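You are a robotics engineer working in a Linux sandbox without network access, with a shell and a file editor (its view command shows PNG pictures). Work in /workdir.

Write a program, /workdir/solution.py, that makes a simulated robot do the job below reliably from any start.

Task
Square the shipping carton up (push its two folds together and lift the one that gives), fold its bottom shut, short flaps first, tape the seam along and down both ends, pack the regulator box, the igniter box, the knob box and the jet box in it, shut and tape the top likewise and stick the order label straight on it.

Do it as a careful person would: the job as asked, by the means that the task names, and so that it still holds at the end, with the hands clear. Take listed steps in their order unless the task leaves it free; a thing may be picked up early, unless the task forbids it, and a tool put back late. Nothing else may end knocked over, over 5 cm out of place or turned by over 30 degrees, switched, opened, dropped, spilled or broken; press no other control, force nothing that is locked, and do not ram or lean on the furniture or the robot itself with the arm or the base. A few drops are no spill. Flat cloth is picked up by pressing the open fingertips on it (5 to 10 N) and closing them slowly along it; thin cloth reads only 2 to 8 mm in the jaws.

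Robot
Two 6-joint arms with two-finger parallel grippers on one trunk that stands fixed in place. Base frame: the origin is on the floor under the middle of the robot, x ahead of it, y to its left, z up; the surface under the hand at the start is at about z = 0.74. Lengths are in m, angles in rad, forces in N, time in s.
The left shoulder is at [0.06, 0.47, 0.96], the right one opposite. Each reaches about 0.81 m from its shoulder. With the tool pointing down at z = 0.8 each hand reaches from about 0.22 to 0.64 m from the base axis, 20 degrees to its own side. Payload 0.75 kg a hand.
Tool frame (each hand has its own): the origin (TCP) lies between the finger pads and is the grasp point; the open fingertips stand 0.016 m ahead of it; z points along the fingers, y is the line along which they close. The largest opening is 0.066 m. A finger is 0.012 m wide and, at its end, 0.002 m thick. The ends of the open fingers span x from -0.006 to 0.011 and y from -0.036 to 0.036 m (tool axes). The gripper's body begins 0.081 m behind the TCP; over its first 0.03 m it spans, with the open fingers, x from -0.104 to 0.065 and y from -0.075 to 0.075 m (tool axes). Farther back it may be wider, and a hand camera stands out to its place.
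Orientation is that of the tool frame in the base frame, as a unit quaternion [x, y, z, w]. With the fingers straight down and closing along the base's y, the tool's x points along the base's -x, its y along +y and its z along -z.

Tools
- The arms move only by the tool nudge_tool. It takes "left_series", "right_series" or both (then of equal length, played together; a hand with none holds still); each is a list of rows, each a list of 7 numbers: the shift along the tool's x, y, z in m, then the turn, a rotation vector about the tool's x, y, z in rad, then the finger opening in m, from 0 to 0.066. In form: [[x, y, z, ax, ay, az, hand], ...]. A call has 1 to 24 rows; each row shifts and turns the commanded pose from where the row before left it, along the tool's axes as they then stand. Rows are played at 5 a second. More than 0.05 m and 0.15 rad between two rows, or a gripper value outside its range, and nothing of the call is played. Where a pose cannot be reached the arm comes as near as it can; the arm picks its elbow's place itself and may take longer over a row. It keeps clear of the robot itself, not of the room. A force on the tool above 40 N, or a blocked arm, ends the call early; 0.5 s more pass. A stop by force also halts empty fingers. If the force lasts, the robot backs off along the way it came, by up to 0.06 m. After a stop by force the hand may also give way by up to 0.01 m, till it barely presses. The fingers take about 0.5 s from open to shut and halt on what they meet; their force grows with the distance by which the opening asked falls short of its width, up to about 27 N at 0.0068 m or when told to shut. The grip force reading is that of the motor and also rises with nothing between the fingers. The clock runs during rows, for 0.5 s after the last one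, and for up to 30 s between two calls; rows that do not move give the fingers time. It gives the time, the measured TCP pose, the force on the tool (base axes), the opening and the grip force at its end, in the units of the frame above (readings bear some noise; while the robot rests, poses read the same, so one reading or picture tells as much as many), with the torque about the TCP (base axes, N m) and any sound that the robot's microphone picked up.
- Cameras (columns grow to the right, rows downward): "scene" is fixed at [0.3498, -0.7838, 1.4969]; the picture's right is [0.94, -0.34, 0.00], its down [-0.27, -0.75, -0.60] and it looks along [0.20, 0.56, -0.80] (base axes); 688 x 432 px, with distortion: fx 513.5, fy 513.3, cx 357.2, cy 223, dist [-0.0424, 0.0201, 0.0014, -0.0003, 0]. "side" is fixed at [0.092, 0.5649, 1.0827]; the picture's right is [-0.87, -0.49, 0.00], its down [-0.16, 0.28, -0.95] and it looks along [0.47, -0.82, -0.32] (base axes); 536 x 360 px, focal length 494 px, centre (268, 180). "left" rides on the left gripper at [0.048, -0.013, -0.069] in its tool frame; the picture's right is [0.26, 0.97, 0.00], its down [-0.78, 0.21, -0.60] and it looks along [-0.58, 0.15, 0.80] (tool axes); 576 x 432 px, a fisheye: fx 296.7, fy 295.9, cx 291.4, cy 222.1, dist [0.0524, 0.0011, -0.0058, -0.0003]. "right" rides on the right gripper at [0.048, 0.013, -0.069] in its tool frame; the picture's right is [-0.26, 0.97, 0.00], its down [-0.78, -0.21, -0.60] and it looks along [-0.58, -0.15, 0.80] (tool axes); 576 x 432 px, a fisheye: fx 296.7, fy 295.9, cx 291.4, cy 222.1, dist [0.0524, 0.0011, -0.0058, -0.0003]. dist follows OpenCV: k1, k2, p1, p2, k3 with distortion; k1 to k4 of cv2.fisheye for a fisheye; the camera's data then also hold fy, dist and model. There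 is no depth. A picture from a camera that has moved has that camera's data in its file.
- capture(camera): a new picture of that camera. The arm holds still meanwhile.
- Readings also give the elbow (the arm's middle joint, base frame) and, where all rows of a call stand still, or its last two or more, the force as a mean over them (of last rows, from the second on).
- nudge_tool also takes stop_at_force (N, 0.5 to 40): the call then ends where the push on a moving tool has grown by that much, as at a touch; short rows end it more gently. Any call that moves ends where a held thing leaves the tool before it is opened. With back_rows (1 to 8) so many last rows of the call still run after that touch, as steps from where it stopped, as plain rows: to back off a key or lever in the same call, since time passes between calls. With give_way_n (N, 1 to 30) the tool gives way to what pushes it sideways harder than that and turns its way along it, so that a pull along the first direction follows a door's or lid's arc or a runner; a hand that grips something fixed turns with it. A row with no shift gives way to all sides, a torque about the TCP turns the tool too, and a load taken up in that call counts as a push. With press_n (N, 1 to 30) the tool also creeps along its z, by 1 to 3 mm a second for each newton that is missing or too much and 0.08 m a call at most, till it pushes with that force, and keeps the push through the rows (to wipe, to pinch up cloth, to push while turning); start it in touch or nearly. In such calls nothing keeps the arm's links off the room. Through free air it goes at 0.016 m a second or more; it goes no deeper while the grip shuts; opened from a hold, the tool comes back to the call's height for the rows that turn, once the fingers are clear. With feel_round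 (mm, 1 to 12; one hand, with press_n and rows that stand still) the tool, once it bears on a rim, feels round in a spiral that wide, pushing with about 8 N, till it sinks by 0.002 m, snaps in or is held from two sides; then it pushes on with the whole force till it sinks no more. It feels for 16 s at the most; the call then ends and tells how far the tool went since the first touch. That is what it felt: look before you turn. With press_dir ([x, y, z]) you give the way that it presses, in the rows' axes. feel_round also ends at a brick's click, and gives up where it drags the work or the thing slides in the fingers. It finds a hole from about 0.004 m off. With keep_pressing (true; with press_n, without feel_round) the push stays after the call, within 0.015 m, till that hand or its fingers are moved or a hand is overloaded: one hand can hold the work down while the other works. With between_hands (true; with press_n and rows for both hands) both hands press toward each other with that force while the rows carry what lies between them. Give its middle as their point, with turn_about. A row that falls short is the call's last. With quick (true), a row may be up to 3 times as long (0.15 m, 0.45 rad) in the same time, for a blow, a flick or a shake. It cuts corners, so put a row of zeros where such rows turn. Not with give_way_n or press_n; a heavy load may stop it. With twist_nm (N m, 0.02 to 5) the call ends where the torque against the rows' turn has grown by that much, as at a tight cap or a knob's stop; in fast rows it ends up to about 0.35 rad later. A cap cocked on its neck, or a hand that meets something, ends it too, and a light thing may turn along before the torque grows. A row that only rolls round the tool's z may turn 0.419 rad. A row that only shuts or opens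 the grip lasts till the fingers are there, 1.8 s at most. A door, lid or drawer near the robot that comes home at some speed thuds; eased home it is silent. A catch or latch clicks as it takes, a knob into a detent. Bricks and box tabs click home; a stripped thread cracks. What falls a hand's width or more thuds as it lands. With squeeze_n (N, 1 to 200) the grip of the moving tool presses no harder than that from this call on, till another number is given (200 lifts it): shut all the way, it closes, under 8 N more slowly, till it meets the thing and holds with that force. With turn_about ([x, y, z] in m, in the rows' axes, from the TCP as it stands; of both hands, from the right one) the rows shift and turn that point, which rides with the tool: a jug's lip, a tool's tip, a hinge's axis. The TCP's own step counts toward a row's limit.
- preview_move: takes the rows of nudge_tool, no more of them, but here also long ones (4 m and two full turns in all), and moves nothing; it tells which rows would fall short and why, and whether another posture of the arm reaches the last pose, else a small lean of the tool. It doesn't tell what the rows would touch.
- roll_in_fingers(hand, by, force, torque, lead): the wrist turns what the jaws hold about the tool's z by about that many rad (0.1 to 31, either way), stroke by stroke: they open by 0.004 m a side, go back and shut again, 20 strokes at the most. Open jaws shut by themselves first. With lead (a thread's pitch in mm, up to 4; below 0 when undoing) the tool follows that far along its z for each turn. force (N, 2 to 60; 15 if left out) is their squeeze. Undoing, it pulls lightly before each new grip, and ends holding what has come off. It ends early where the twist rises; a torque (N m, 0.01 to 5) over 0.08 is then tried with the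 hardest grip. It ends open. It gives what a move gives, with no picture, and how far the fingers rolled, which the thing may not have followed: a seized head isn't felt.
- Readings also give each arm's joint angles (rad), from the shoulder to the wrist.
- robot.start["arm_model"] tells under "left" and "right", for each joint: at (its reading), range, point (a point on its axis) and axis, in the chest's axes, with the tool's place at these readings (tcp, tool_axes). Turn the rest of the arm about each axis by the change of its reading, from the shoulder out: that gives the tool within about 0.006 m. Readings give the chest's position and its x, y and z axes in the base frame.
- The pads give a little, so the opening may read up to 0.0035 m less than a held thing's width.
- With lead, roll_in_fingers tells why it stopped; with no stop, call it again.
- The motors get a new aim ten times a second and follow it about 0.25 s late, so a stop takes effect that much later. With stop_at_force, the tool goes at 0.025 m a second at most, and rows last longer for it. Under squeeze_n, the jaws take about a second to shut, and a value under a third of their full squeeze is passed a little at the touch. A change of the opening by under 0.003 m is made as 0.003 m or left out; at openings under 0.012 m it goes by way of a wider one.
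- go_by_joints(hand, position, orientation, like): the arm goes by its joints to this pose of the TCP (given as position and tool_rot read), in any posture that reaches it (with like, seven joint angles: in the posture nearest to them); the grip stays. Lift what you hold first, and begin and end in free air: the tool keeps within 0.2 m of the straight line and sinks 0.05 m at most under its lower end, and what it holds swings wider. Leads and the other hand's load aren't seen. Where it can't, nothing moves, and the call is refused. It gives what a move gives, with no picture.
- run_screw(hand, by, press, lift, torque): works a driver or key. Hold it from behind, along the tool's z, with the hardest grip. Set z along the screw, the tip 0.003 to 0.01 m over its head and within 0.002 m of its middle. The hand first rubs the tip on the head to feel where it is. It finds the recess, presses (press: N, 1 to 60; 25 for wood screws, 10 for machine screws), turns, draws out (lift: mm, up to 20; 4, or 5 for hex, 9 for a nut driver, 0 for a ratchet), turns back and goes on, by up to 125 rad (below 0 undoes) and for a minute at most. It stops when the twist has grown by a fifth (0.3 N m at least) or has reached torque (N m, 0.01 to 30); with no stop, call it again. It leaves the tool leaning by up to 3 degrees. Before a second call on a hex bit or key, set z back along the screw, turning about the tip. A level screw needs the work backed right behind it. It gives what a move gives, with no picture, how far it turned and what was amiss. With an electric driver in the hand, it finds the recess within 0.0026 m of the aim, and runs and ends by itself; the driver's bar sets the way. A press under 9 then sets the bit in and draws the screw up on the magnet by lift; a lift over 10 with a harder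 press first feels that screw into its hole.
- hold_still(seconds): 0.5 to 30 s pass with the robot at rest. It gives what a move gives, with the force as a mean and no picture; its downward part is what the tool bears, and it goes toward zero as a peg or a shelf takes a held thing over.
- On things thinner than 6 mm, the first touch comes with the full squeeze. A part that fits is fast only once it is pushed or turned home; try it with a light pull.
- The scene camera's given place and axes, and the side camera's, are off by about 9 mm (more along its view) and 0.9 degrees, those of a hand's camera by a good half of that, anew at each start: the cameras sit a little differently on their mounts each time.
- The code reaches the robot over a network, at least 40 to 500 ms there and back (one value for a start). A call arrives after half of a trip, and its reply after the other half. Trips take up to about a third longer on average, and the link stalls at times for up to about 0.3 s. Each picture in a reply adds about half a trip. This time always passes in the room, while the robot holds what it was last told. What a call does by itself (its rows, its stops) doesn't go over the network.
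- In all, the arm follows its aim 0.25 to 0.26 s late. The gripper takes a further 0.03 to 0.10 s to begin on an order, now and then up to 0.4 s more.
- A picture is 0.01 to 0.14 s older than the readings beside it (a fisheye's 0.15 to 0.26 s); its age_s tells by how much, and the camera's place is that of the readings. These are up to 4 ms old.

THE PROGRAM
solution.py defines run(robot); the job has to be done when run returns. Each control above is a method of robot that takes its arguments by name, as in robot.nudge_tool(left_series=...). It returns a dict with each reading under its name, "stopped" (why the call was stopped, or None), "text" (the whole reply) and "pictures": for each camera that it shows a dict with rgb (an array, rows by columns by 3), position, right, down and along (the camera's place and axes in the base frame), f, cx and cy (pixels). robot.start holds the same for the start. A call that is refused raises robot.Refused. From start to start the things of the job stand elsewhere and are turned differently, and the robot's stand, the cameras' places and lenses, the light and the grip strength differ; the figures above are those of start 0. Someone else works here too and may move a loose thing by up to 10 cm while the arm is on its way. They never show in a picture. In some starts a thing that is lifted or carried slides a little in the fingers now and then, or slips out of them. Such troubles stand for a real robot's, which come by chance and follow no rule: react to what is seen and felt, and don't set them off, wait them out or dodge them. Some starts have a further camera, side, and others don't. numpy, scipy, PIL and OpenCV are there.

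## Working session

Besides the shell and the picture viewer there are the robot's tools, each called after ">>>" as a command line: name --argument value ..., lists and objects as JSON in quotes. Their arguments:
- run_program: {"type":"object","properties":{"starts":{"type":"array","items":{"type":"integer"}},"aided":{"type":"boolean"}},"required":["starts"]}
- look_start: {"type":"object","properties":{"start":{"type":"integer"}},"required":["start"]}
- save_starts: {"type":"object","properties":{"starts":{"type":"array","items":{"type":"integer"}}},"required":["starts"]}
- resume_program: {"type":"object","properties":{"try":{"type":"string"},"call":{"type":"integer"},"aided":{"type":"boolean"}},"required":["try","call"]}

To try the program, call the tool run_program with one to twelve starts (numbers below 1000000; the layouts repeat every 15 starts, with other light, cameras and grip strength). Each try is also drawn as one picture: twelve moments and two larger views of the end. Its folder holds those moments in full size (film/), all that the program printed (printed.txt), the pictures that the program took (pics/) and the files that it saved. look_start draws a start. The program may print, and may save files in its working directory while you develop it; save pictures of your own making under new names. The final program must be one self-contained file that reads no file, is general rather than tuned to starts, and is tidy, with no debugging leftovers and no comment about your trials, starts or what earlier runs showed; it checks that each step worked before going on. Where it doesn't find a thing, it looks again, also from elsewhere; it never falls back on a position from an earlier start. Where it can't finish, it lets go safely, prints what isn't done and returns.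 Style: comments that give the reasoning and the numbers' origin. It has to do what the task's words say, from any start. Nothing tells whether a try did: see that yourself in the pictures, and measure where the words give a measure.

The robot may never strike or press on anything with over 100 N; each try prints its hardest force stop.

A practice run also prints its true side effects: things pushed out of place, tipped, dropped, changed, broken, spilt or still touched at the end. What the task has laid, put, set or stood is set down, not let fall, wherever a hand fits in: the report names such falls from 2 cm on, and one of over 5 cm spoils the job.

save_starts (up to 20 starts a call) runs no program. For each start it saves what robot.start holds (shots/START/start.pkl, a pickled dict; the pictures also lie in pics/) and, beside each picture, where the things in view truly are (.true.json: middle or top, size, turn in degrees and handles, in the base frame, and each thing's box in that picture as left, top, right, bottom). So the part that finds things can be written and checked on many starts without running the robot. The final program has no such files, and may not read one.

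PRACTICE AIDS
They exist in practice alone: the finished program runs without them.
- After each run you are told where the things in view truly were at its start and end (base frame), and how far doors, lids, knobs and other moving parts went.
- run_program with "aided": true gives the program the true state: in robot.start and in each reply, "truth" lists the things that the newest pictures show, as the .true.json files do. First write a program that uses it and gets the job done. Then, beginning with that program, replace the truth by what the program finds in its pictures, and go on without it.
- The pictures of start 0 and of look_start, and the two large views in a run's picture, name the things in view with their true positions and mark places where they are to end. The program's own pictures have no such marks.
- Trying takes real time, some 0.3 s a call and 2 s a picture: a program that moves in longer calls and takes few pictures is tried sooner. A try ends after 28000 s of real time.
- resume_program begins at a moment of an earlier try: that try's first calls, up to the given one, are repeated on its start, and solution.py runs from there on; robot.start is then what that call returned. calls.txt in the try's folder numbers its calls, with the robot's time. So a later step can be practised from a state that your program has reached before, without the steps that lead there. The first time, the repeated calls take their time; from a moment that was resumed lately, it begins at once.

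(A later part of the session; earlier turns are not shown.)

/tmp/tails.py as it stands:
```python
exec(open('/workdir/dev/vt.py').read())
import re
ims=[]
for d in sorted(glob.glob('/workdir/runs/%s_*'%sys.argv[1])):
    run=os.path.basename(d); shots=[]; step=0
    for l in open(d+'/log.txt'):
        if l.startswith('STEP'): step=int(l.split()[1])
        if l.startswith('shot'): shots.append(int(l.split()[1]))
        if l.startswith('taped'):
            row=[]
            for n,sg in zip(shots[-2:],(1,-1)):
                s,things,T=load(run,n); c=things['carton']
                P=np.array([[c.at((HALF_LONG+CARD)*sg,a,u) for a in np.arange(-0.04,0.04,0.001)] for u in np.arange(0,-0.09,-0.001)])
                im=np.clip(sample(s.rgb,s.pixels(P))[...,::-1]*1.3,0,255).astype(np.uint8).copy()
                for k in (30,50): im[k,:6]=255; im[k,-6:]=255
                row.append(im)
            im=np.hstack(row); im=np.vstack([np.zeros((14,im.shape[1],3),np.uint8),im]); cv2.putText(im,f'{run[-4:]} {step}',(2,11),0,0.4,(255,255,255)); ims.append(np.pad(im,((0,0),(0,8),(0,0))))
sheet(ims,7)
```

>>> run_program --starts '[1069,1072,1078,1079,1080,1081,1082,1083,1084,1085,1086,1087]'

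```text
start 1069: the program ran to its end; ended at 1641 s after 724 calls; force stops 0; side effects: none; picture: runs/147_start1069/film.png
truly, at the start (base frame, m): regulator box middle [0.425, 0.059, 0.759], turned 41.0 degrees; shipping carton inside top [0.459, -0.134, 0.828], turned -90.0 degrees; igniter box middle [0.354, 0.223, 0.755], turned -17.0 degrees; knob box middle [0.532, 0.149, 0.759], turned 177.0 degrees; jet box middle [0.513, 0.256, 0.753], turned 31.0 degrees; order label middle [0.624, 0.142, 0.815], turned -90.0 degrees; shipping carton left bottom flap middle [0.414, -0.098, 0.749], turned to 0.0 degrees (shut 90.0, open 0.0); shipping carton front bottom flap middle [0.41, -0.134, 0.742], turned to 0.0 degrees (shut 90.0, open 0.0); shipping carton back bottom flap middle [0.41, -0.303, 0.752], turned to 0.0 degrees (shut 90.0, open 0.0); shipping carton left wall middle [0.504, -0.098, 0.749], turned to 2.0 degrees (shut 90.0, open 0.0); shipping carton right bottom flap middle [0.414, -0.339, 0.745], turned to -0.0 degrees (shut 90.0, open 0.0); shipping carton back wall middle [0.504, -0.303, 0.752], turned to 178.0 degrees (shut 90.0, open 0.0); shipping carton left top flap middle [0.594, -0.098, 0.749], turned to 0.0 degrees (shut 90.0, open 0.0); shipping carton right wall middle [0.504, -0.339, 0.745], turned to 2.0 degrees (shut 90.0, open 0.0); shipping carton front top flap middle [0.598, -0.134, 0.742], turned to 0.0 degrees (shut 90.0, open 0.0); shipping carton back top flap middle [0.598, -0.303, 0.752], turned to 0.0 degrees (shut 90.0, open 0.0)
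truly, at the end (base frame, m): shipping carton middle [0.458, -0.013, 0.792], turned -41.0 degrees; regulator box middle [0.449, -0.121, 0.766], turned -132.0 degrees; shipping carton inside top [0.401, -0.078, 0.748], turned -41.0 degrees; igniter box middle [0.452, -0.12, 0.8], turned 48.0 degrees; knob box middle [0.393, -0.073, 0.764], turned 139.0 degrees; jet box middle [0.398, -0.076, 0.796], turned 139.0 degrees; order label middle [0.43, -0.042, 0.845], turned -131.0 degrees; rack post middle [0.539, 0.493, 0.806], turned -90.0 degrees; brass thumb nut middle [0.354, 0.493, 0.761], turned -90.0 degrees; brass thumb nut middle [0.41, 0.493, 0.761], turned -90.0 degrees; rack post middle [0.539, 0.443, 0.806], turned -90.0 degrees; brass thumb nut middle [0.466, 0.493, 0.761], turned -90.0 degrees
truly, parts that move: shipping carton left bottom flap turns from 90 (shut) to 0 (open) degrees: 0 at the start, 0 to 156 on the way, 89.7 at the end; shipping carton front bottom flap turns from 90 (shut) to 0 (open) degrees: 0 at the start, -2.7 to 90.3 on the way, 90 at the end; shipping carton back bottom flap turns from 90 (shut) to 0 (open) degrees: 0 at the start, -1.7 to 90.3 on the way, 90 at the end; shipping carton left wall turns from 90 (shut) to 0 (open) degrees: 2 at the start, 2 to 135 on the way, 88 at the end; shipping carton right bottom flap turns from 90 (shut) to 0 (open) degrees: -0 at the start, -0 to 161.5 on the way, 89.7 at the end; shipping carton back wall turns from 90 (shut) to 0 (open) degrees: 178 at the start, 45 to 178 on the way, 92 at the end; shipping carton left top flap turns from 90 (shut) to 0 (open) degrees: 0 at the start, 0 to 158.3 on the way, 90 at the end; shipping carton right wall turns from 90 (shut) to 0 (open) degrees: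 2 at the start, 2 to 135 on the way, 88 at the end
Mishap in 'pack the regulator box': stopped in row 7 (left hand): the held thing left the tool; the commanded pose is now the measured one
again: pack the regulator box
again: shut and tape the top
Mishap with the tape gun: stopped in row 11 (right hand): the held thing left the tool; the commanded pose is now the measured one

start 1072: the program ran to its end; ended at 1581 s after 646 calls; force stops 0; side effects: none; picture: runs/147_start1072/film.png
truly, at the start (base frame, m): shipping carton middle [0.454, -0.084, 0.742], turned -90.0 degrees; regulator box middle [0.336, 0.142, 0.759], turned 29.0 degrees; shipping carton inside top [0.409, -0.084, 0.828], turned -90.0 degrees; igniter box middle [0.348, 0.297, 0.755], turned -43.0 degrees; knob box middle [0.536, 0.083, 0.759], turned -76.0 degrees; jet box middle [0.483, 0.19, 0.753], turned -76.0 degrees; order label middle [0.574, 0.192, 0.815], turned -90.0 degrees; shipping carton left bottom flap middle [0.364, -0.048, 0.749], turned to 0.0 degrees (shut 90.0, open 0.0); shipping carton front bottom flap middle [0.36, -0.084, 0.742], turned to 0.0 degrees (shut 90.0, open 0.0); shipping carton left wall middle [0.454, -0.048, 0.749], turned to 2.0 degrees (shut 90.0, open 0.0); label feeder middle [0.6, 0.191, 0.777], turned -90.0 degrees; shipping carton back bottom flap middle [0.36, -0.253, 0.752], turned to 0.0 degrees (shut 90.0, open 0.0); shipping carton left top flap middle [0.544, -0.048, 0.749], turned to 0.0 degrees (shut 90.0, open 0.0); shipping carton back wall middle [0.454, -0.253, 0.752], turned to 178.0 degrees (shut 90.0, open 0.0); shipping carton front top flap middle [0.548, -0.084, 0.742], turned to 0.0 degrees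 (shut 90.0, open 0.0); shipping carton right bottom flap middle [0.364, -0.289, 0.745], turned to -0.0 degrees (shut 90.0, open 0.0)
truly, at the end (base frame, m): shipping carton middle [0.467, -0.007, 0.792], turned -44.0 degrees; regulator box middle [0.45, -0.114, 0.766], turned 45.0 degrees; shipping carton inside top [0.407, -0.07, 0.748], turned -44.0 degrees; igniter box middle [0.453, -0.116, 0.8], turned -134.0 degrees; knob box middle [0.401, -0.061, 0.764], turned -44.0 degrees; jet box middle [0.404, -0.067, 0.796], turned -44.0 degrees; order label middle [0.437, -0.036, 0.845], turned -134.0 degrees; rack post middle [0.489, 0.493, 0.806], turned -90.0 degrees; rack post middle [0.489, 0.543, 0.806], turned -90.0 degrees; brass thumb nut middle [0.36, 0.543, 0.761], turned -90.0 degrees; brass thumb nut middle [0.416, 0.543, 0.761], turned -90.0 degrees; brass thumb nut middle [0.304, 0.543, 0.761], turned -90.0 degrees; parts board middle [0.399, 0.519, 0.753], turned -90.0 degrees
truly, parts that move: shipping carton left bottom flap turns from 90 (shut) to 0 (open) degrees: 0 at the start, 0 to 159 on the way, 89.7 at the end; shipping carton front bottom flap turns from 90 (shut) to 0 (open) degrees: 0 at the start, -2.5 to 90.4 on the way, 90 at the end; shipping carton left wall turns from 90 (shut) to 0 (open) degrees: 2 at the start, 2 to 135 on the way, 88 at the end; shipping carton back bottom flap turns from 90 (shut) to 0 (open) degrees: 0 at the start, -1.1 to 90.4 on the way, 90 at the end; shipping carton left top flap turns from 90 (shut) to 0 (open) degrees: 0 at the start, 0 to 157.4 on the way, 90 at the end; shipping carton back wall turns from 90 (shut) to 0 (open) degrees: 178 at the start, 45 to 178 on the way, 92 at the end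; shipping carton front top flap turns from 90 (shut) to 0 (open) degrees: 0 at the start, -52.2 to 90.3 on the way, 90.3 at the end; shipping carton right bottom flap turns from 90 (shut) to 0 (open) degrees: -0 at the start, -0 to 159.2 on the way, 89.7 at the end

start 1078: the program ran to its end; ended at 1363 s after 633 calls; force stops 0; side effects: none; picture: runs/147_start1078/film.png
truly, at the start (base frame, m): regulator box middle [0.402, -0.04, 0.759], turned -92.0 degrees; shipping carton inside top [0.454, -0.234, 0.828], turned -107.0 degrees; igniter box middle [0.379, 0.078, 0.755], turned 89.0 degrees; knob box middle [0.462, 0.196, 0.759], turned 114.0 degrees; jet box middle [0.562, 0.179, 0.753], turned 103.0 degrees; order label middle [0.575, 0.039, 0.815], turned -98.0 degrees; short burner tube middle [0.39, 0.524, 0.749], turned -90.0 degrees; short burner tube middle [0.39, 0.464, 0.749], turned -89.0 degrees; shipping carton left bottom flap middle [0.421, -0.188, 0.749], turned to 0.0 degrees (shut 90.0, open 0.0); shipping carton front bottom flap middle [0.407, -0.22, 0.742], turned to 0.0 degrees (shut 90.0, open 0.0); rack post middle [0.489, 0.393, 0.806], turned -90.0 degrees; brass thumb nut middle [0.36, 0.393, 0.761], turned -90.0 degrees; brass thumb nut middle [0.416, 0.393, 0.761], turned -90.0 degrees; brass thumb nut middle [0.304, 0.393, 0.761], turned -90.0 degrees; shipping carton left wall middle [0.507, -0.213, 0.749], turned to 2.0 degrees (shut 90.0, open 0.0); shipping carton back bottom flap middle [0.359, -0.383, 0.752], turned to 0.0 degrees (shut 90.0, open 0.0)
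truly, at the end (base frame, m): shipping carton middle [0.472, -0.013, 0.792], turned -43.0 degrees; regulator box middle [0.459, -0.12, 0.766], turned -134.0 degrees; igniter box middle [0.462, -0.12, 0.8], turned 46.0 degrees; knob box middle [0.405, -0.07, 0.764], turned -133.0 degrees; jet box middle [0.412, -0.075, 0.796], turned 137.0 degrees; order label middle [0.446, -0.044, 0.845], turned -134.0 degrees; rack post middle [0.489, 0.393, 0.806], turned -90.0 degrees; rack post middle [0.489, 0.343, 0.806], turned -90.0 degrees; short burner tube middle [0.39, 0.524, 0.749], turned -90.0 degrees; short burner tube middle [0.39, 0.464, 0.749], turned -89.0 degrees
truly, parts that move: shipping carton left bottom flap turns from 90 (shut) to 0 (open) degrees: 0 at the start, 0 to 156.1 on the way, 89.7 at the end; shipping carton front bottom flap turns from 90 (shut) to 0 (open) degrees: 0 at the start, -2.6 to 90.3 on the way, 90 at the end; shipping carton left wall turns from 90 (shut) to 0 (open) degrees: 2 at the start, 2 to 135 on the way, 87.8 at the end; shipping carton back bottom flap turns from 90 (shut) to 0 (open) degrees: 0 at the start, -0.3 to 90.3 on the way, 90 at the end; shipping carton right bottom flap turns from 90 (shut) to 0 (open) degrees: -0 at the start, -0 to 160.1 on the way, 89.7 at the end; shipping carton back wall turns from 90 (shut) to 0 (open) degrees: 178 at the start, 45 to 178 on the way, 92.2 at the end; shipping carton left top flap turns from 90 (shut) to 0 (open) degrees: 0 at the start, 0 to 157.9 on the way, 90 at the end; shipping carton right wall turns from 90 (shut) to 0 (open) degrees: 2 at the start, 2 to 135 on the way, 87.8 at the end

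start 1079: the program ran to its end; ended at 1501 s after 642 calls; force stops 0; side effects: none; picture: runs/147_start1079/film.png
truly, at the start (base frame, m): shipping carton middle [0.428, -0.145, 0.742], turned -71.0 degrees; regulator box middle [0.356, 0.224, 0.759], turned 67.0 degrees; shipping carton inside top [0.386, -0.159, 0.828], turned -71.0 degrees; igniter box middle [0.318, 0.096, 0.755], turned 166.0 degrees; knob box middle [0.45, 0.053, 0.759], turned -161.0 degrees; jet box middle [0.475, 0.161, 0.753], turned -37.0 degrees; order label middle [0.576, 0.143, 0.815], turned -98.0 degrees; shipping carton left bottom flap middle [0.331, -0.14, 0.749], turned to 0.0 degrees (shut 90.0, open 0.0); shipping carton front bottom flap middle [0.339, -0.175, 0.742], turned to 0.0 degrees (shut 90.0, open 0.0); shipping carton left wall middle [0.417, -0.112, 0.749], turned to 2.0 degrees (shut 90.0, open 0.0); shipping carton back bottom flap middle [0.394, -0.336, 0.752], turned to 0.0 degrees (shut 90.0, open 0.0); shipping carton back wall middle [0.483, -0.306, 0.752], turned to 178.0 degrees (shut 90.0, open 0.0); shipping carton right bottom flap middle [0.409, -0.368, 0.745], turned to -0.0 degrees (shut 90.0, open 0.0); shipping carton left top flap middle [0.502, -0.083, 0.749], turned to 0.0 degrees (shut 90.0, open 0.0); shipping carton front top flap middle [0.517, -0.115, 0.742], turned to 0.0 degrees (shut 90.0, open 0.0); label feeder middle [0.602, 0.139, 0.777], turned -98.0 degrees
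truly, at the end (base frame, m): shipping carton middle [0.459, -0.004, 0.792], turned -40.0 degrees; regulator box middle [0.452, -0.113, 0.766], turned 50.0 degrees; shipping carton inside top [0.403, -0.07, 0.748], turned -40.0 degrees; igniter box middle [0.455, -0.113, 0.8], turned 50.0 degrees; knob box middle [0.397, -0.066, 0.764], turned 140.0 degrees; jet box middle [0.403, -0.069, 0.796], turned -42.0 degrees; order label middle [0.427, -0.036, 0.845], turned -130.0 degrees; rack post middle [0.489, 0.493, 0.806], turned -90.0 degrees; rack post middle [0.489, 0.443, 0.806], turned -90.0 degrees; brass thumb nut middle [0.36, 0.493, 0.761], turned -90.0 degrees; brass thumb nut middle [0.416, 0.493, 0.761], turned -90.0 degrees; brass thumb nut middle [0.304, 0.493, 0.761], turned -90.0 degrees; parts board middle [0.399, 0.469, 0.753], turned -90.0 degrees; short burner tube middle [0.39, 0.564, 0.749], turned -89.0 degrees
truly, parts that move: shipping carton left bottom flap turns from 90 (shut) to 0 (open) degrees: 0 at the start, 0 to 158.1 on the way, 89.7 at the end; shipping carton front bottom flap turns from 90 (shut) to 0 (open) degrees: 0 at the start, -2.5 to 90.3 on the way, 90 at the end; shipping carton left wall turns from 90 (shut) to 0 (open) degrees: 2 at the start, 2 to 135 on the way, 87.9 at the end; shipping carton back bottom flap turns from 90 (shut) to 0 (open) degrees: 0 at the start, -1.3 to 90.3 on the way, 90 at the end; shipping carton back wall turns from 90 (shut) to 0 (open) degrees: 178 at the start, 45 to 178 on the way, 92.1 at the end; shipping carton right bottom flap turns from 90 (shut) to 0 (open) degrees: -0 at the start, -0 to 159.2 on the way, 89.7 at the end; shipping carton left top flap turns from 90 (shut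) to 0 (open) degrees: 0 at the start, 0 to 155.8 on the way, 90 at the end; shipping carton front top flap turns from 90 (shut) to 0 (open) degrees: 0 at the start, -54.4 to 90.3 on the way, 90.3 at the end

start 1080: the program ran to its end; ended at 1490 s after 675 calls; force stops 0; side effects: none; picture: runs/147_start1080/film.png
truly, at the start (base frame, m): regulator box middle [0.443, 0.027, 0.759], turned 161.0 degrees; shipping carton inside top [0.526, -0.256, 0.828], turned -93.0 degrees; igniter box middle [0.352, 0.095, 0.755], turned -6.0 degrees; knob box middle [0.566, -0.071, 0.759], turned -98.0 degrees; jet box middle [0.452, 0.194, 0.753], turned 140.0 degrees; order label middle [0.542, 0.068, 0.815], turned -92.0 degrees; shipping carton left bottom flap middle [0.482, -0.219, 0.749], turned to 0.0 degrees (shut 90.0, open 0.0); shipping carton front bottom flap middle [0.476, -0.254, 0.742], turned to 0.0 degrees (shut 90.0, open 0.0); shipping carton left wall middle [0.572, -0.224, 0.749], turned to 2.0 degrees (shut 90.0, open 0.0); shipping carton back bottom flap middle [0.467, -0.423, 0.752], turned to 0.0 degrees (shut 90.0, open 0.0); label feeder middle [0.568, 0.068, 0.777], turned -92.0 degrees; shipping carton right bottom flap middle [0.469, -0.459, 0.745], turned to -0.0 degrees (shut 90.0, open 0.0); shipping carton back wall middle [0.561, -0.428, 0.752], turned to 178.0 degrees (shut 90.0, open 0.0); shipping carton left top flap middle [0.662, -0.229, 0.749], turned to 0.0 degrees (shut 90.0, open 0.0); shipping carton right wall middle [0.559, -0.464, 0.745], turned to 2.0 degrees (shut 90.0, open 0.0); shipping carton front top flap middle [0.664, -0.264, 0.742], turned to 0.0 degrees (shut 90.0, open 0.0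)
truly, at the end (base frame, m): shipping carton middle [0.447, -0.001, 0.792], turned -41.0 degrees; regulator box middle [0.442, -0.112, 0.766], turned 49.0 degrees; shipping carton inside top [0.39, -0.066, 0.748], turned -41.0 degrees; igniter box middle [0.446, -0.112, 0.8], turned 49.0 degrees; knob box middle [0.384, -0.062, 0.764], turned -131.0 degrees; jet box middle [0.388, -0.064, 0.796], turned 139.0 degrees; order label middle [0.414, -0.032, 0.845], turned -132.0 degrees; rack post middle [0.539, 0.393, 0.806], turned -90.0 degrees; brass thumb nut middle [0.354, 0.393, 0.761], turned -90.0 degrees; brass thumb nut middle [0.41, 0.393, 0.761], turned -90.0 degrees
truly, parts that move: shipping carton left bottom flap turns from 90 (shut) to 0 (open) degrees: 0 at the start, 0 to 155.8 on the way, 89.7 at the end; shipping carton front bottom flap turns from 90 (shut) to 0 (open) degrees: 0 at the start, -2.6 to 90.3 on the way, 90 at the end; shipping carton left wall turns from 90 (shut) to 0 (open) degrees: 2 at the start, 2 to 135 on the way, 87.9 at the end; shipping carton back bottom flap turns from 90 (shut) to 0 (open) degrees: 0 at the start, -2 to 90.3 on the way, 90 at the end; shipping carton right bottom flap turns from 90 (shut) to 0 (open) degrees: -0 at the start, -0 to 164.3 on the way, 89.7 at the end; shipping carton back wall turns from 90 (shut) to 0 (open) degrees: 178 at the start, 45 to 178 on the way, 92.1 at the end; shipping carton left top flap turns from 90 (shut) to 0 (open) degrees: 0 at the start, 0 to 159.6 on the way, 90.5 at the end; shipping carton right wall turns from 90 (shut) to 0 (open) degrees: 2 at the start, 2 to 135 on the way, 87.9 at the end

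start 1081: the program ran to its end; ended at 1569 s after 643 calls; force stops 0; side effects: none; picture: runs/147_start1081/film.png
truly, at the start (base frame, m): shipping carton middle [0.404, -0.049, 0.742], turned -91.0 degrees; regulator box middle [0.357, 0.283, 0.759], turned -21.0 degrees; shipping carton inside top [0.36, -0.048, 0.828], turned -91.0 degrees; igniter box middle [0.485, 0.325, 0.755], turned 178.0 degrees; knob box middle [0.428, 0.171, 0.759], turned 69.0 degrees; jet box middle [0.328, 0.143, 0.753], turned 31.0 degrees; order label middle [0.567, 0.304, 0.815], turned -99.0 degrees; shipping carton left bottom flap middle [0.315, -0.011, 0.749], turned to 0.0 degrees (shut 90.0, open 0.0); shipping carton front bottom flap middle [0.311, -0.046, 0.742], turned to 0.0 degrees (shut 90.0, open 0.0); label feeder middle [0.592, 0.3, 0.777], turned -99.0 degrees; shipping carton left wall middle [0.405, -0.013, 0.749], turned to 2.0 degrees (shut 90.0, open 0.0); shipping carton back bottom flap middle [0.307, -0.216, 0.752], turned to 0.0 degrees (shut 90.0, open 0.0); rack post middle [0.489, 0.543, 0.806], turned -90.0 degrees; shipping carton back wall middle [0.4, -0.218, 0.752], turned to 178.0 degrees (shut 90.0, open 0.0); shipping carton left top flap middle [0.495, -0.016, 0.749], turned to 0.0 degrees (shut 90.0, open 0.0); shipping carton front top flap middle [0.498, -0.051, 0.742], turned to 0.0 degrees (shut 90.0, open 0.0)
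truly, at the end (base frame, m): shipping carton middle [0.466, 0.003, 0.792], turned -43.0 degrees; regulator box middle [0.452, -0.105, 0.766], turned 47.0 degrees; shipping carton inside top [0.406, -0.061, 0.748], turned -43.0 degrees; igniter box middle [0.454, -0.103, 0.8], turned -133.0 degrees; knob box middle [0.398, -0.052, 0.764], turned -132.0 degrees; jet box middle [0.403, -0.058, 0.796], turned 135.0 degrees; order label middle [0.438, -0.028, 0.845], turned -134.0 degrees; rack post middle [0.489, 0.543, 0.806], turned -90.0 degrees
truly, parts that move: shipping carton left bottom flap turns from 90 (shut) to 0 (open) degrees: 0 at the start, 0 to 157.2 on the way, 89.7 at the end; shipping carton front bottom flap turns from 90 (shut) to 0 (open) degrees: 0 at the start, -2.6 to 90.3 on the way, 90 at the end; shipping carton left wall turns from 90 (shut) to 0 (open) degrees: 2 at the start, 2 to 135 on the way, 87.9 at the end; shipping carton back bottom flap turns from 90 (shut) to 0 (open) degrees: 0 at the start, -1.5 to 90.3 on the way, 90 at the end; shipping carton back wall turns from 90 (shut) to 0 (open) degrees: 178 at the start, 45 to 178 on the way, 92.1 at the end; shipping carton left top flap turns from 90 (shut) to 0 (open) degrees: 0 at the start, 0 to 158.4 on the way, 90.2 at the end; shipping carton front top flap turns from 90 (shut) to 0 (open) degrees: 0 at the start, -54.5 to 90.3 on the way, 90.3 at the end; shipping carton back top flap turns from 90 (shut) to 0 (open) degrees: 0 at the start, -51.8 to 90.3 on the way, 89.8 at the end

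start 1082: the program ran to its end; ended at 1493 s after 689 calls; force stops 0; side effects: none; picture: runs/147_start1082/film.png
truly, at the start (base frame, m): shipping carton middle [0.454, -0.184, 0.742], turned -90.0 degrees; regulator box middle [0.328, 0.07, 0.759], turned 77.0 degrees; shipping carton inside top [0.409, -0.184, 0.828], turned -90.0 degrees; igniter box middle [0.388, 0.163, 0.755], turned 3.0 degrees; knob box middle [0.499, -0.021, 0.759], turned -141.0 degrees; jet box middle [0.477, 0.196, 0.753], turned -156.0 degrees; order label middle [0.574, 0.092, 0.815], turned -90.0 degrees; shipping carton left bottom flap middle [0.364, -0.148, 0.749], turned to 0.0 degrees (shut 90.0, open 0.0); shipping carton front bottom flap middle [0.36, -0.184, 0.742], turned to 0.0 degrees (shut 90.0, open 0.0); shipping carton left wall middle [0.454, -0.148, 0.749], turned to 2.0 degrees (shut 90.0, open 0.0); shipping carton back bottom flap middle [0.36, -0.353, 0.752], turned to 0.0 degrees (shut 90.0, open 0.0); shipping carton back wall middle [0.454, -0.353, 0.752], turned to 178.0 degrees (shut 90.0, open 0.0); shipping carton right bottom flap middle [0.364, -0.389, 0.745], turned to -0.0 degrees (shut 90.0, open 0.0); shipping carton left top flap middle [0.544, -0.148, 0.749], turned to 0.0 degrees (shut 90.0, open 0.0); shipping carton front top flap middle [0.548, -0.184, 0.742], turned to 0.0 degrees (shut 90.0, open 0.0); label feeder middle [0.6, 0.091, 0.777], turned -90.0 degrees
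truly, at the end (base frame, m): shipping carton middle [0.47, -0.005, 0.792], turned -43.0 degrees; regulator box middle [0.461, -0.111, 0.766], turned -133.0 degrees; shipping carton inside top [0.411, -0.069, 0.748], turned -43.0 degrees; igniter box middle [0.46, -0.113, 0.8], turned -133.0 degrees; knob box middle [0.407, -0.061, 0.764], turned -133.0 degrees; jet box middle [0.409, -0.064, 0.796], turned -43.0 degrees; order label middle [0.437, -0.037, 0.845], turned -134.0 degrees; rack post middle [0.489, 0.443, 0.806], turned -90.0 degrees; rack post middle [0.489, 0.393, 0.806], turned -90.0 degrees; brass thumb nut middle [0.36, 0.443, 0.761], turned -90.0 degrees; brass thumb nut middle [0.416, 0.443, 0.761], turned -90.0 degrees; brass thumb nut middle [0.304, 0.443, 0.761], turned -90.0 degrees; short burner tube middle [0.39, 0.514, 0.749], turned -89.0 degrees
truly, parts that move: shipping carton left bottom flap turns from 90 (shut) to 0 (open) degrees: 0 at the start, 0 to 155.3 on the way, 89.7 at the end; shipping carton front bottom flap turns from 90 (shut) to 0 (open) degrees: 0 at the start, -2.3 to 90.3 on the way, 90 at the end; shipping carton left wall turns from 90 (shut) to 0 (open) degrees: 2 at the start, 2 to 135 on the way, 88 at the end; shipping carton back bottom flap turns from 90 (shut) to 0 (open) degrees: 0 at the start, -2.4 to 90.3 on the way, 90 at the end; shipping carton back wall turns from 90 (shut) to 0 (open) degrees: 178 at the start, 45 to 178 on the way, 92 at the end; shipping carton right bottom flap turns from 90 (shut) to 0 (open) degrees: -0 at the start, -0 to 163 on the way, 89.7 at the end; shipping carton left top flap turns from 90 (shut) to 0 (open) degrees: 0 at the start, 0 to 160.8 on the way, 90.6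 at the end; shipping carton front top flap turns from 90 (shut) to 0 (open) degrees: 0 at the start, -53.8 to 90.3 on the way, 90.3 at the end
Mishap in 'pack the igniter box': stopped in row 7 (left hand): the held thing left the tool; the commanded pose is now the measured one
again: pack the igniter box

start 1083: the program ran to its end; ended at 1576 s after 677 calls; force stops 0; side effects: none; picture: runs/147_start1083/film.png
truly, at the start (base frame, m): shipping carton middle [0.454, -0.134, 0.742], turned -90.0 degrees; regulator box middle [0.306, 0.097, 0.759], turned -164.0 degrees; shipping carton inside top [0.409, -0.134, 0.828], turned -90.0 degrees; igniter box middle [0.399, 0.242, 0.755], turned -28.0 degrees; knob box middle [0.455, 0.037, 0.759], turned 141.0 degrees; jet box middle [0.523, 0.246, 0.753], turned -146.0 degrees; order label middle [0.574, 0.142, 0.815], turned -90.0 degrees; shipping carton left bottom flap middle [0.364, -0.098, 0.749], turned to 0.0 degrees (shut 90.0, open 0.0); shipping carton front bottom flap middle [0.36, -0.134, 0.742], turned to 0.0 degrees (shut 90.0, open 0.0); shipping carton left wall middle [0.454, -0.098, 0.749], turned to 2.0 degrees (shut 90.0, open 0.0); shipping carton back bottom flap middle [0.36, -0.303, 0.752], turned to 0.0 degrees (shut 90.0, open 0.0); shipping carton left top flap middle [0.544, -0.098, 0.749], turned to 0.0 degrees (shut 90.0, open 0.0); shipping carton front top flap middle [0.548, -0.134, 0.742], turned to 0.0 degrees (shut 90.0, open 0.0); shipping carton back wall middle [0.454, -0.303, 0.752], turned to 178.0 degrees (shut 90.0, open 0.0); shipping carton right bottom flap middle [0.364, -0.339, 0.745], turned to -0.0 degrees (shut 90.0, open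 0.0); rack post middle [0.489, 0.443, 0.806], turned -90.0 degrees
truly, at the end (base frame, m): shipping carton middle [0.459, -0.006, 0.792], turned -43.0 degrees; regulator box middle [0.451, -0.115, 0.766], turned 47.0 degrees; shipping carton inside top [0.4, -0.07, 0.748], turned -43.0 degrees; igniter box middle [0.454, -0.119, 0.8], turned 47.0 degrees; knob box middle [0.394, -0.065, 0.764], turned -133.0 degrees; jet box middle [0.397, -0.068, 0.796], turned -42.0 degrees; order label middle [0.43, -0.038, 0.845], turned -133.0 degrees; rack post middle [0.489, 0.493, 0.806], turned -90.0 degrees; rack post middle [0.489, 0.443, 0.806], turned -90.0 degrees; brass thumb nut middle [0.36, 0.493, 0.761], turned -90.0 degrees; brass thumb nut middle [0.416, 0.493, 0.761], turned -90.0 degrees; brass thumb nut middle [0.304, 0.493, 0.761], turned -90.0 degrees; short burner tube middle [0.39, 0.564, 0.749], turned -89.0 degrees; parts board middle [0.399, 0.469, 0.753], turned -90.0 degrees
truly, parts that move: shipping carton left bottom flap turns from 90 (shut) to 0 (open) degrees: 0 at the start, 0 to 156.5 on the way, 89.7 at the end; shipping carton front bottom flap turns from 90 (shut) to 0 (open) degrees: 0 at the start, -2.6 to 90.3 on the way, 90 at the end; shipping carton left wall turns from 90 (shut) to 0 (open) degrees: 2 at the start, 2 to 135 on the way, 87.9 at the end; shipping carton back bottom flap turns from 90 (shut) to 0 (open) degrees: 0 at the start, -0.3 to 90.3 on the way, 90 at the end; shipping carton left top flap turns from 90 (shut) to 0 (open) degrees: 0 at the start, 0 to 162.7 on the way, 90.7 at the end; shipping carton front top flap turns from 90 (shut) to 0 (open) degrees: 0 at the start, -53.3 to 90.3 on the way,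 90.3 at the end; shipping carton back wall turns from 90 (shut) to 0 (open) degrees: 178 at the start, 45 to 178 on the way, 92.1 at the end; shipping carton right bottom flap turns from 90 (shut) to 0 (open) degrees: -0 at the start, -0 to 158.4 on the way, 89.7 at the end
Mishap in 'shut and tape the bottom': stopped in row 10 (right hand): the held thing left the tool; the commanded pose is now the measured one

start 1084: the program ran to its end; ended at 1643 s after 648 calls; force stops 0; side effects: none; picture: runs/147_start1084/film.png
truly, at the start (base frame, m): shipping carton middle [0.504, -0.134, 0.742], turned -90.0 degrees; regulator box middle [0.425, 0.059, 0.759], turned 41.0 degrees; shipping carton inside top [0.459, -0.134, 0.828], turned -90.0 degrees; igniter box middle [0.354, 0.223, 0.755], turned -17.0 degrees; knob box middle [0.532, 0.149, 0.759], turned 177.0 degrees; jet box middle [0.513, 0.256, 0.753], turned 31.0 degrees; order label middle [0.624, 0.142, 0.815], turned -90.0 degrees; shipping carton left bottom flap middle [0.414, -0.098, 0.749], turned to 0.0 degrees (shut 90.0, open 0.0); shipping carton front bottom flap middle [0.41, -0.134, 0.742], turned to 0.0 degrees (shut 90.0, open 0.0); shipping carton left wall middle [0.504, -0.098, 0.749], turned to 2.0 degrees (shut 90.0, open 0.0); shipping carton back bottom flap middle [0.41, -0.303, 0.752], turned to 0.0 degrees (shut 90.0, open 0.0); shipping carton right bottom flap middle [0.414, -0.339, 0.745], turned to -0.0 degrees (shut 90.0, open 0.0); shipping carton back wall middle [0.504, -0.303, 0.752], turned to 178.0 degrees (shut 90.0, open 0.0); shipping carton left top flap middle [0.594, -0.098, 0.749], turned to 0.0 degrees (shut 90.0, open 0.0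); label feeder middle [0.65, 0.141, 0.777], turned -90.0 degrees; shipping carton front top flap middle [0.598, -0.134, 0.742], turned to 0.0 degrees (shut 90.0, open 0.0)
truly, at the end (base frame, m): shipping carton middle [0.447, -0.007, 0.792], turned -40.0 degrees; regulator box middle [0.443, -0.113, 0.766], turned -129.0 degrees; shipping carton inside top [0.391, -0.073, 0.748], turned -40.0 degrees; igniter box middle [0.44, -0.114, 0.8], turned -130.0 degrees; knob box middle [0.385, -0.068, 0.764], turned 140.0 degrees; jet box middle [0.392, -0.07, 0.796], turned -39.0 degrees; order label middle [0.42, -0.037, 0.845], turned -130.0 degrees; rack post middle [0.539, 0.493, 0.806], turned -90.0 degrees; brass thumb nut middle [0.354, 0.493, 0.761], turned -90.0 degrees; brass thumb nut middle [0.41, 0.493, 0.761], turned -90.0 degrees; rack post middle [0.539, 0.443, 0.806], turned -90.0 degrees; brass thumb nut middle [0.466, 0.493, 0.761], turned -90.0 degrees
truly, parts that move: shipping carton left bottom flap turns from 90 (shut) to 0 (open) degrees: 0 at the start, 0 to 157.4 on the way, 89.7 at the end; shipping carton front bottom flap turns from 90 (shut) to 0 (open) degrees: 0 at the start, -2.6 to 90.4 on the way, 90 at the end; shipping carton left wall turns from 90 (shut) to 0 (open) degrees: 2 at the start, 2 to 135 on the way, 87.9 at the end; shipping carton back bottom flap turns from 90 (shut) to 0 (open) degrees: 0 at the start, -1.5 to 90.4 on the way, 90 at the end; shipping carton right bottom flap turns from 90 (shut) to 0 (open) degrees: -0 at the start, -0 to 161.6 on the way, 89.7 at the end; shipping carton back wall turns from 90 (shut) to 0 (open) degrees: 178 at the start, 45 to 178 on the way, 92.1 at the end; shipping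 carton left top flap turns from 90 (shut) to 0 (open) degrees: 0 at the start, 0 to 157.7 on the way, 90 at the end; shipping carton front top flap turns from 90 (shut) to 0 (open) degrees: 0 at the start, -53.9 to 90.3 on the way, 90.3 at the end
Mishap in 'pack the igniter box': the igniter box was not gripped
again: pack the igniter box

start 1085: the program ran to its end; ended at 1663 s after 681 calls; force stops 0; side effects: none; picture: runs/147_start1085/film.png
truly, at the start (base frame, m): shipping carton middle [0.454, -0.184, 0.742], turned -90.0 degrees; regulator box middle [0.425, 0.032, 0.759], turned -42.0 degrees; shipping carton inside top [0.409, -0.184, 0.828], turned -90.0 degrees; igniter box middle [0.352, 0.157, 0.755], turned -135.0 degrees; knob box middle [0.549, -0.023, 0.759], turned -32.0 degrees; jet box middle [0.491, 0.134, 0.753], turned -14.0 degrees; order label middle [0.574, 0.092, 0.815], turned -90.0 degrees; shipping carton left bottom flap middle [0.364, -0.148, 0.749], turned to 0.0 degrees (shut 90.0, open 0.0); shipping carton front bottom flap middle [0.36, -0.184, 0.742], turned to 0.0 degrees (shut 90.0, open 0.0); shipping carton left wall middle [0.454, -0.148, 0.749], turned to 2.0 degrees (shut 90.0, open 0.0); shipping carton back bottom flap middle [0.36, -0.353, 0.752], turned to 0.0 degrees (shut 90.0, open 0.0); shipping carton left top flap middle [0.544, -0.148, 0.749], turned to 0.0 degrees (shut 90.0, open 0.0); shipping carton back wall middle [0.454, -0.353, 0.752], turned to 178.0 degrees (shut 90.0, open 0.0); shipping carton front top flap middle [0.548, -0.184, 0.742], turned to 0.0 degrees (shut 90.0, open 0.0); shipping carton right bottom flap middle [0.364, -0.389, 0.745], turned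 to -0.0 degrees (shut 90.0, open 0.0); shipping carton right wall middle [0.454, -0.389, 0.745], turned to 2.0 degrees (shut 90.0, open 0.0)
truly, at the end (base frame, m): shipping carton middle [0.456, -0.008, 0.792], turned -40.0 degrees; regulator box middle [0.449, -0.112, 0.766], turned 49.0 degrees; shipping carton inside top [0.4, -0.074, 0.748], turned -40.0 degrees; igniter box middle [0.449, -0.114, 0.8], turned 49.0 degrees; knob box middle [0.39, -0.065, 0.765], turned -39.0 degrees; jet box middle [0.395, -0.069, 0.796], turned 142.0 degrees; order label middle [0.428, -0.041, 0.845], turned -131.0 degrees; rack post middle [0.489, 0.443, 0.806], turned -90.0 degrees; rack post middle [0.489, 0.393, 0.806], turned -90.0 degrees; brass thumb nut middle [0.36, 0.443, 0.761], turned -90.0 degrees; brass thumb nut middle [0.416, 0.443, 0.761], turned -90.0 degrees; brass thumb nut middle [0.304, 0.443, 0.761], turned -90.0 degrees; short burner tube middle [0.39, 0.514, 0.749], turned -89.0 degrees
truly, parts that move: shipping carton left bottom flap turns from 90 (shut) to 0 (open) degrees: 0 at the start, 0 to 157.2 on the way, 89.7 at the end; shipping carton front bottom flap turns from 90 (shut) to 0 (open) degrees: 0 at the start, -2.4 to 90.3 on the way, 90 at the end; shipping carton left wall turns from 90 (shut) to 0 (open) degrees: 2 at the start, 2 to 135 on the way, 87.9 at the end; shipping carton back bottom flap turns from 90 (shut) to 0 (open) degrees: 0 at the start, -1.9 to 90.4 on the way, 90 at the end; shipping carton left top flap turns from 90 (shut) to 0 (open) degrees: 0 at the start, 0 to 161.2 on the way, 92.4 at the end; shipping carton back wall turns from 90 (shut) to 0 (open) degrees: 178 at the start, 45 to 178 on the way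, 92.1 at the end; shipping carton front top flap turns from 90 (shut) to 0 (open) degrees: 0 at the start, -54.7 to 90.3 on the way, 90.3 at the end; shipping carton right bottom flap turns from 90 (shut) to 0 (open) degrees: -0 at the start, -0 to 164.5 on the way, 89.7 at the end
Mishap in 'make room': the regulator box was not gripped
again: make room

start 1086: the program ran to its end; ended at 1309 s after 625 calls; force stops 0; side effects: none; picture: runs/147_start1086/film.png
truly, at the start (base frame, m): shipping carton middle [0.428, -0.135, 0.742], turned -68.0 degrees; regulator box middle [0.438, 0.262, 0.759], turned -101.0 degrees; shipping carton inside top [0.387, -0.152, 0.828], turned -68.0 degrees; igniter box middle [0.347, 0.1, 0.755], turned 65.0 degrees; knob box middle [0.448, 0.065, 0.759], turned -110.0 degrees; jet box middle [0.336, 0.271, 0.753], turned -14.0 degrees; order label middle [0.603, 0.1, 0.815], turned -96.0 degrees; shipping carton left wall middle [0.415, -0.103, 0.749], turned to 2.0 degrees (shut 90.0, open 0.0); shipping carton left bottom flap middle [0.331, -0.137, 0.749], turned to 0.0 degrees (shut 90.0, open 0.0); shipping carton front bottom flap middle [0.341, -0.171, 0.742], turned to 0.0 degrees (shut 90.0, open 0.0); shipping carton left top flap middle [0.498, -0.069, 0.749], turned to 0.0 degrees (shut 90.0, open 0.0); shipping carton front top flap middle [0.515, -0.1, 0.742], turned to 0.0 degrees (shut 90.0, open 0.0); shipping carton back wall middle [0.492, -0.293, 0.752], turned to 178.0 degrees (shut 90.0, open 0.0); shipping carton back bottom flap middle [0.405, -0.328, 0.752], turned to 0.0 degrees (shut 90.0, open 0.0); shipping carton back top flap middle [0.579, -0.257, 0.752],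 turned to 0.0 degrees (shut 90.0, open 0.0); shipping carton right wall middle [0.505, -0.326, 0.745], turned to 2.0 degrees (shut 90.0, open 0.0)
truly, at the end (base frame, m): shipping carton middle [0.442, -0.01, 0.792], turned -40.0 degrees; regulator box middle [0.436, -0.119, 0.766], turned 50.0 degrees; shipping carton inside top [0.386, -0.076, 0.748], turned -40.0 degrees; igniter box middle [0.436, -0.118, 0.8], turned 50.0 degrees; knob box middle [0.377, -0.07, 0.764], turned -40.0 degrees; jet box middle [0.379, -0.069, 0.796], turned 140.0 degrees; order label middle [0.414, -0.043, 0.845], turned -131.0 degrees; rack post middle [0.489, 0.493, 0.806], turned -90.0 degrees; rack post middle [0.489, 0.443, 0.806], turned -90.0 degrees; brass thumb nut middle [0.36, 0.493, 0.761], turned -90.0 degrees; brass thumb nut middle [0.416, 0.493, 0.761], turned -90.0 degrees; brass thumb nut middle [0.304, 0.493, 0.761], turned -90.0 degrees; short burner tube middle [0.39, 0.564, 0.749], turned -89.0 degrees; parts board middle [0.399, 0.469, 0.753], turned -90.0 degrees
truly, parts that move: shipping carton left wall turns from 90 (shut) to 0 (open) degrees: 2 at the start, 2 to 135 on the way, 87.9 at the end; shipping carton left bottom flap turns from 90 (shut) to 0 (open) degrees: 0 at the start, 0 to 155.5 on the way, 89.7 at the end; shipping carton front bottom flap turns from 90 (shut) to 0 (open) degrees: 0 at the start, -2.5 to 90.3 on the way, 90 at the end; shipping carton left top flap turns from 90 (shut) to 0 (open) degrees: 0 at the start, 0 to 159.4 on the way, 90.1 at the end; shipping carton front top flap turns from 90 (shut) to 0 (open) degrees: 0 at the start, -52.5 to 90.3 on the way, 90.3 at the end; shipping carton back wall turns from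 90 (shut) to 0 (open) degrees: 178 at the start, 45 to 178 on the way, 92.1 at the end; shipping carton back bottom flap turns from 90 (shut) to 0 (open) degrees: 0 at the start, -1.5 to 90.3 on the way, 90 at the end; shipping carton back top flap turns from 90 (shut) to 0 (open) degrees: 0 at the start, -51.4 to 90.3 on the way, 89.8 at the end

start 1087: the program ran to its end; ended at 1394 s after 652 calls; force stops 0; side effects: none; picture: runs/147_start1087/film.png
truly, at the start (base frame, m): shipping carton middle [0.454, -0.084, 0.742], turned -90.0 degrees; regulator box middle [0.336, 0.142, 0.759], turned 29.0 degrees; shipping carton inside top [0.409, -0.084, 0.828], turned -90.0 degrees; igniter box middle [0.348, 0.297, 0.755], turned -43.0 degrees; knob box middle [0.536, 0.083, 0.759], turned -76.0 degrees; jet box middle [0.483, 0.19, 0.753], turned -76.0 degrees; order label middle [0.574, 0.192, 0.815], turned -90.0 degrees; shipping carton left bottom flap middle [0.364, -0.048, 0.749], turned to 0.0 degrees (shut 90.0, open 0.0); shipping carton front bottom flap middle [0.36, -0.084, 0.742], turned to 0.0 degrees (shut 90.0, open 0.0); shipping carton back bottom flap middle [0.36, -0.253, 0.752], turned to 0.0 degrees (shut 90.0, open 0.0); shipping carton left wall middle [0.454, -0.048, 0.749], turned to 2.0 degrees (shut 90.0, open 0.0); label feeder middle [0.6, 0.191, 0.777], turned -90.0 degrees; shipping carton right bottom flap middle [0.364, -0.289, 0.745], turned to -0.0 degrees (shut 90.0, open 0.0); shipping carton back wall middle [0.454, -0.253, 0.752], turned to 178.0 degrees (shut 90.0, open 0.0); shipping carton left top flap middle [0.544, -0.048, 0.749], turned to 0.0 degrees (shut 90.0, open 0.0); shipping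 carton right wall middle [0.454, -0.289, 0.745], turned to 2.0 degrees (shut 90.0, open 0.0)
truly, at the end (base frame, m): shipping carton middle [0.447, -0.01, 0.792], turned -43.0 degrees; regulator box middle [0.433, -0.114, 0.766], turned -134.0 degrees; shipping carton inside top [0.387, -0.073, 0.748], turned -43.0 degrees; igniter box middle [0.433, -0.116, 0.8], turned -134.0 degrees; knob box middle [0.378, -0.063, 0.765], turned -135.0 degrees; jet box middle [0.386, -0.07, 0.796], turned -44.0 degrees; order label middle [0.415, -0.041, 0.845], turned -134.0 degrees; rack post middle [0.489, 0.493, 0.806], turned -90.0 degrees; rack post middle [0.489, 0.543, 0.806], turned -90.0 degrees; brass thumb nut middle [0.36, 0.543, 0.761], turned -90.0 degrees; brass thumb nut middle [0.416, 0.543, 0.761], turned -90.0 degrees; brass thumb nut middle [0.304, 0.543, 0.761], turned -90.0 degrees; parts board middle [0.399, 0.519, 0.753], turned -90.0 degrees
truly, parts that move: shipping carton left bottom flap turns from 90 (shut) to 0 (open) degrees: 0 at the start, 0 to 155.8 on the way, 89.7 at the end; shipping carton front bottom flap turns from 90 (shut) to 0 (open) degrees: 0 at the start, -2.8 to 90.3 on the way, 90 at the end; shipping carton back bottom flap turns from 90 (shut) to 0 (open) degrees: 0 at the start, -1.5 to 90.3 on the way, 90 at the end; shipping carton left wall turns from 90 (shut) to 0 (open) degrees: 2 at the start, 2 to 135 on the way, 87.8 at the end; shipping carton right bottom flap turns from 90 (shut) to 0 (open) degrees: -0 at the start, -0 to 162.8 on the way, 89.7 at the end; shipping carton back wall turns from 90 (shut) to 0 (open) degrees: 178 at the start, 45 to 178 on the way, 92.2 at the end; shipping carton left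 top flap turns from 90 (shut) to 0 (open) degrees: 0 at the start, 0 to 158 on the way, 90 at the end; shipping carton right wall turns from 90 (shut) to 0 (open) degrees: 2 at the start, 2 to 135 on the way, 87.8 at the end
```

```bash
cd /workdir; dev/sum 147 | grep -v "taped \[1 1 1\] True\|askew" | cut -c1-170; python3 /tmp/tails.py 147
```

```text
== runs/147_start1069
[6 from 5@167] stroke rip rip | rip rip, rip, rip rip, rip rip, rip, rip | rip | rip | 0.106 0.0218
[10 from 9@304] MISHAP stopped in row 7 (left hand): the held thing left the tool; the commanded pose is now the measured one
[10 from 9@304] AGAIN pack the regulator box
[16 from 15@501] stroke rip rip | rip, rip rip, rip rip, rip, rip | rip rip | | 0.106 0.0218
[16 from 15@501] taped [1 0.44 1] True
[16 from 15@501] AGAIN shut and tape the top
[16 from 15@501] MISHAP gun stopped in row 11 (right hand): the held thing left the tool; the commanded pose is now the measured one
[16 from 15@501] stroke rip rip | rip, rip, rip rip, rip rip, rip, rip | rip rip | rip, snap, rip | 0.106 0.0221
== runs/147_start1072
[6 from 5@215] stroke rip rip | rip, rip, rip rip, rip rip, rip, rip | rip rip | rip | 0.106 0.0221
[16 from 15@508] stroke rip rip | rip, rip, rip rip, rip rip, rip, rip | rip rip | rip, snap, rip | 0.106 0.0221
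== runs/147_start1078
[6 from 5@197] stroke rip rip | rip rip, rip, rip rip, rip rip, rip, rip, rip | rip rip | rip | 0.106 0.0225
[16 from 15@491] stroke rip rip | rip rip, rip, rip rip, rip rip, rip, rip | rip rip | rip, snap, rip | 0.106 0.0222
== runs/147_start1079
[6 from 5@211] stroke rip rip, rip | rip, rip, rip rip, rip rip, rip, rip | rip | rip | 0.106 0.0218
[16 from 15@503] stroke rip rip | rip, rip, rip rip, rip rip, rip, rip, rip | rip | rip, snap, rip | 0.106 0.0218
== runs/147_start1080
[6 from 5@244] stroke rip rip | rip rip, rip, rip rip, rip rip, rip, rip | rip | rip | 0.106 0.0217
[16 from 15@534] stroke rip rip | rip rip, rip, rip rip, rip rip, rip, rip, rip | rip rip | snap, rip | 0.106 0.022
== runs/147_start1081
[6 from 5@208] stroke rip rip | rip, rip, rip rip, rip rip, rip, rip | rip rip | rip | 0.106 0.0224
[16 from 15@505] stroke rip rip | rip, rip, rip rip, rip rip, rip, rip | rip rip | rip, snap, rip | 0.106 0.0219
== runs/147_start1082
[6 from 5@214] stroke rip rip | rip, rip, rip rip, rip rip, rip, rip | rip rip | | 0.106 0.0223
[11 from 10@385] MISHAP stopped in row 7 (left hand): the held thing left the tool; the commanded pose is now the measured one
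[11 from 10@385] AGAIN pack the igniter box
[16 from 15@552] stroke rip rip | rip, rip, rip rip, rip rip, rip, rip | rip rip | rip, snap, rip | 0.106 0.0221
== runs/147_start1083
[6 from 5@216] stroke rip rip | rip rip, rip, rip rip, rip rip, rip, rip | rip | rip | 0.106 0.0219
[6 from 5@216] MISHAP stopped in row 10 (right hand): the held thing left the tool; the commanded pose is now the measured one
[16 from 15@513] stroke rip rip | rip rip, rip, rip rip, rip rip, rip, rip | rip rip | rip, snap, rip | 0.106 0.0219
== runs/147_start1084
[6 from 5@172] stroke rip rip | rip rip, rip rip, rip rip, rip, rip | rip | rip | 0.106 0.022
[11 from 10@338] MISHAP the igniter box was not gripped
[11 from 10@338] AGAIN pack the igniter box
[16 from 15@508] stroke rip rip | rip, rip, rip rip, rip rip, rip, rip | rip rip | rip, snap, rip | 0.106 0.022
== runs/147_start1085
[1 from 0@47] MISHAP the regulator box was not gripped
[1 from 0@47] AGAIN make room
[6 from 5@253] stroke rip rip | rip rip, rip, rip rip, rip rip, rip, rip, rip | rip | rip | 0.106 0.0218
[16 from 15@540] stroke rip rip, rip | rip, rip, rip rip, rip rip, rip, rip | rip rip | rip, snap, rip | 0.106 0.0219
== runs/147_start1086
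[6 from 5@189] stroke rip rip | rip rip, rip, rip rip, rip rip, rip, rip | rip rip | rip | 0.106 0.0218
[16 from 15@482] stroke rip rip, rip | rip, rip, rip rip, rip rip, rip, rip, rip | rip | rip, snap, rip | 0.106 0.022
== runs/147_start1087
[6 from 5@214] stroke rip rip | rip rip, rip rip, rip rip, rip, rip, rip | rip rip | rip | 0.106 0.022
[16 from 15@511] stroke rip rip | rip, rip, rip rip, rip rip, rip, rip | rip rip rip | rip, snap, rip | 0.106 0.022
```

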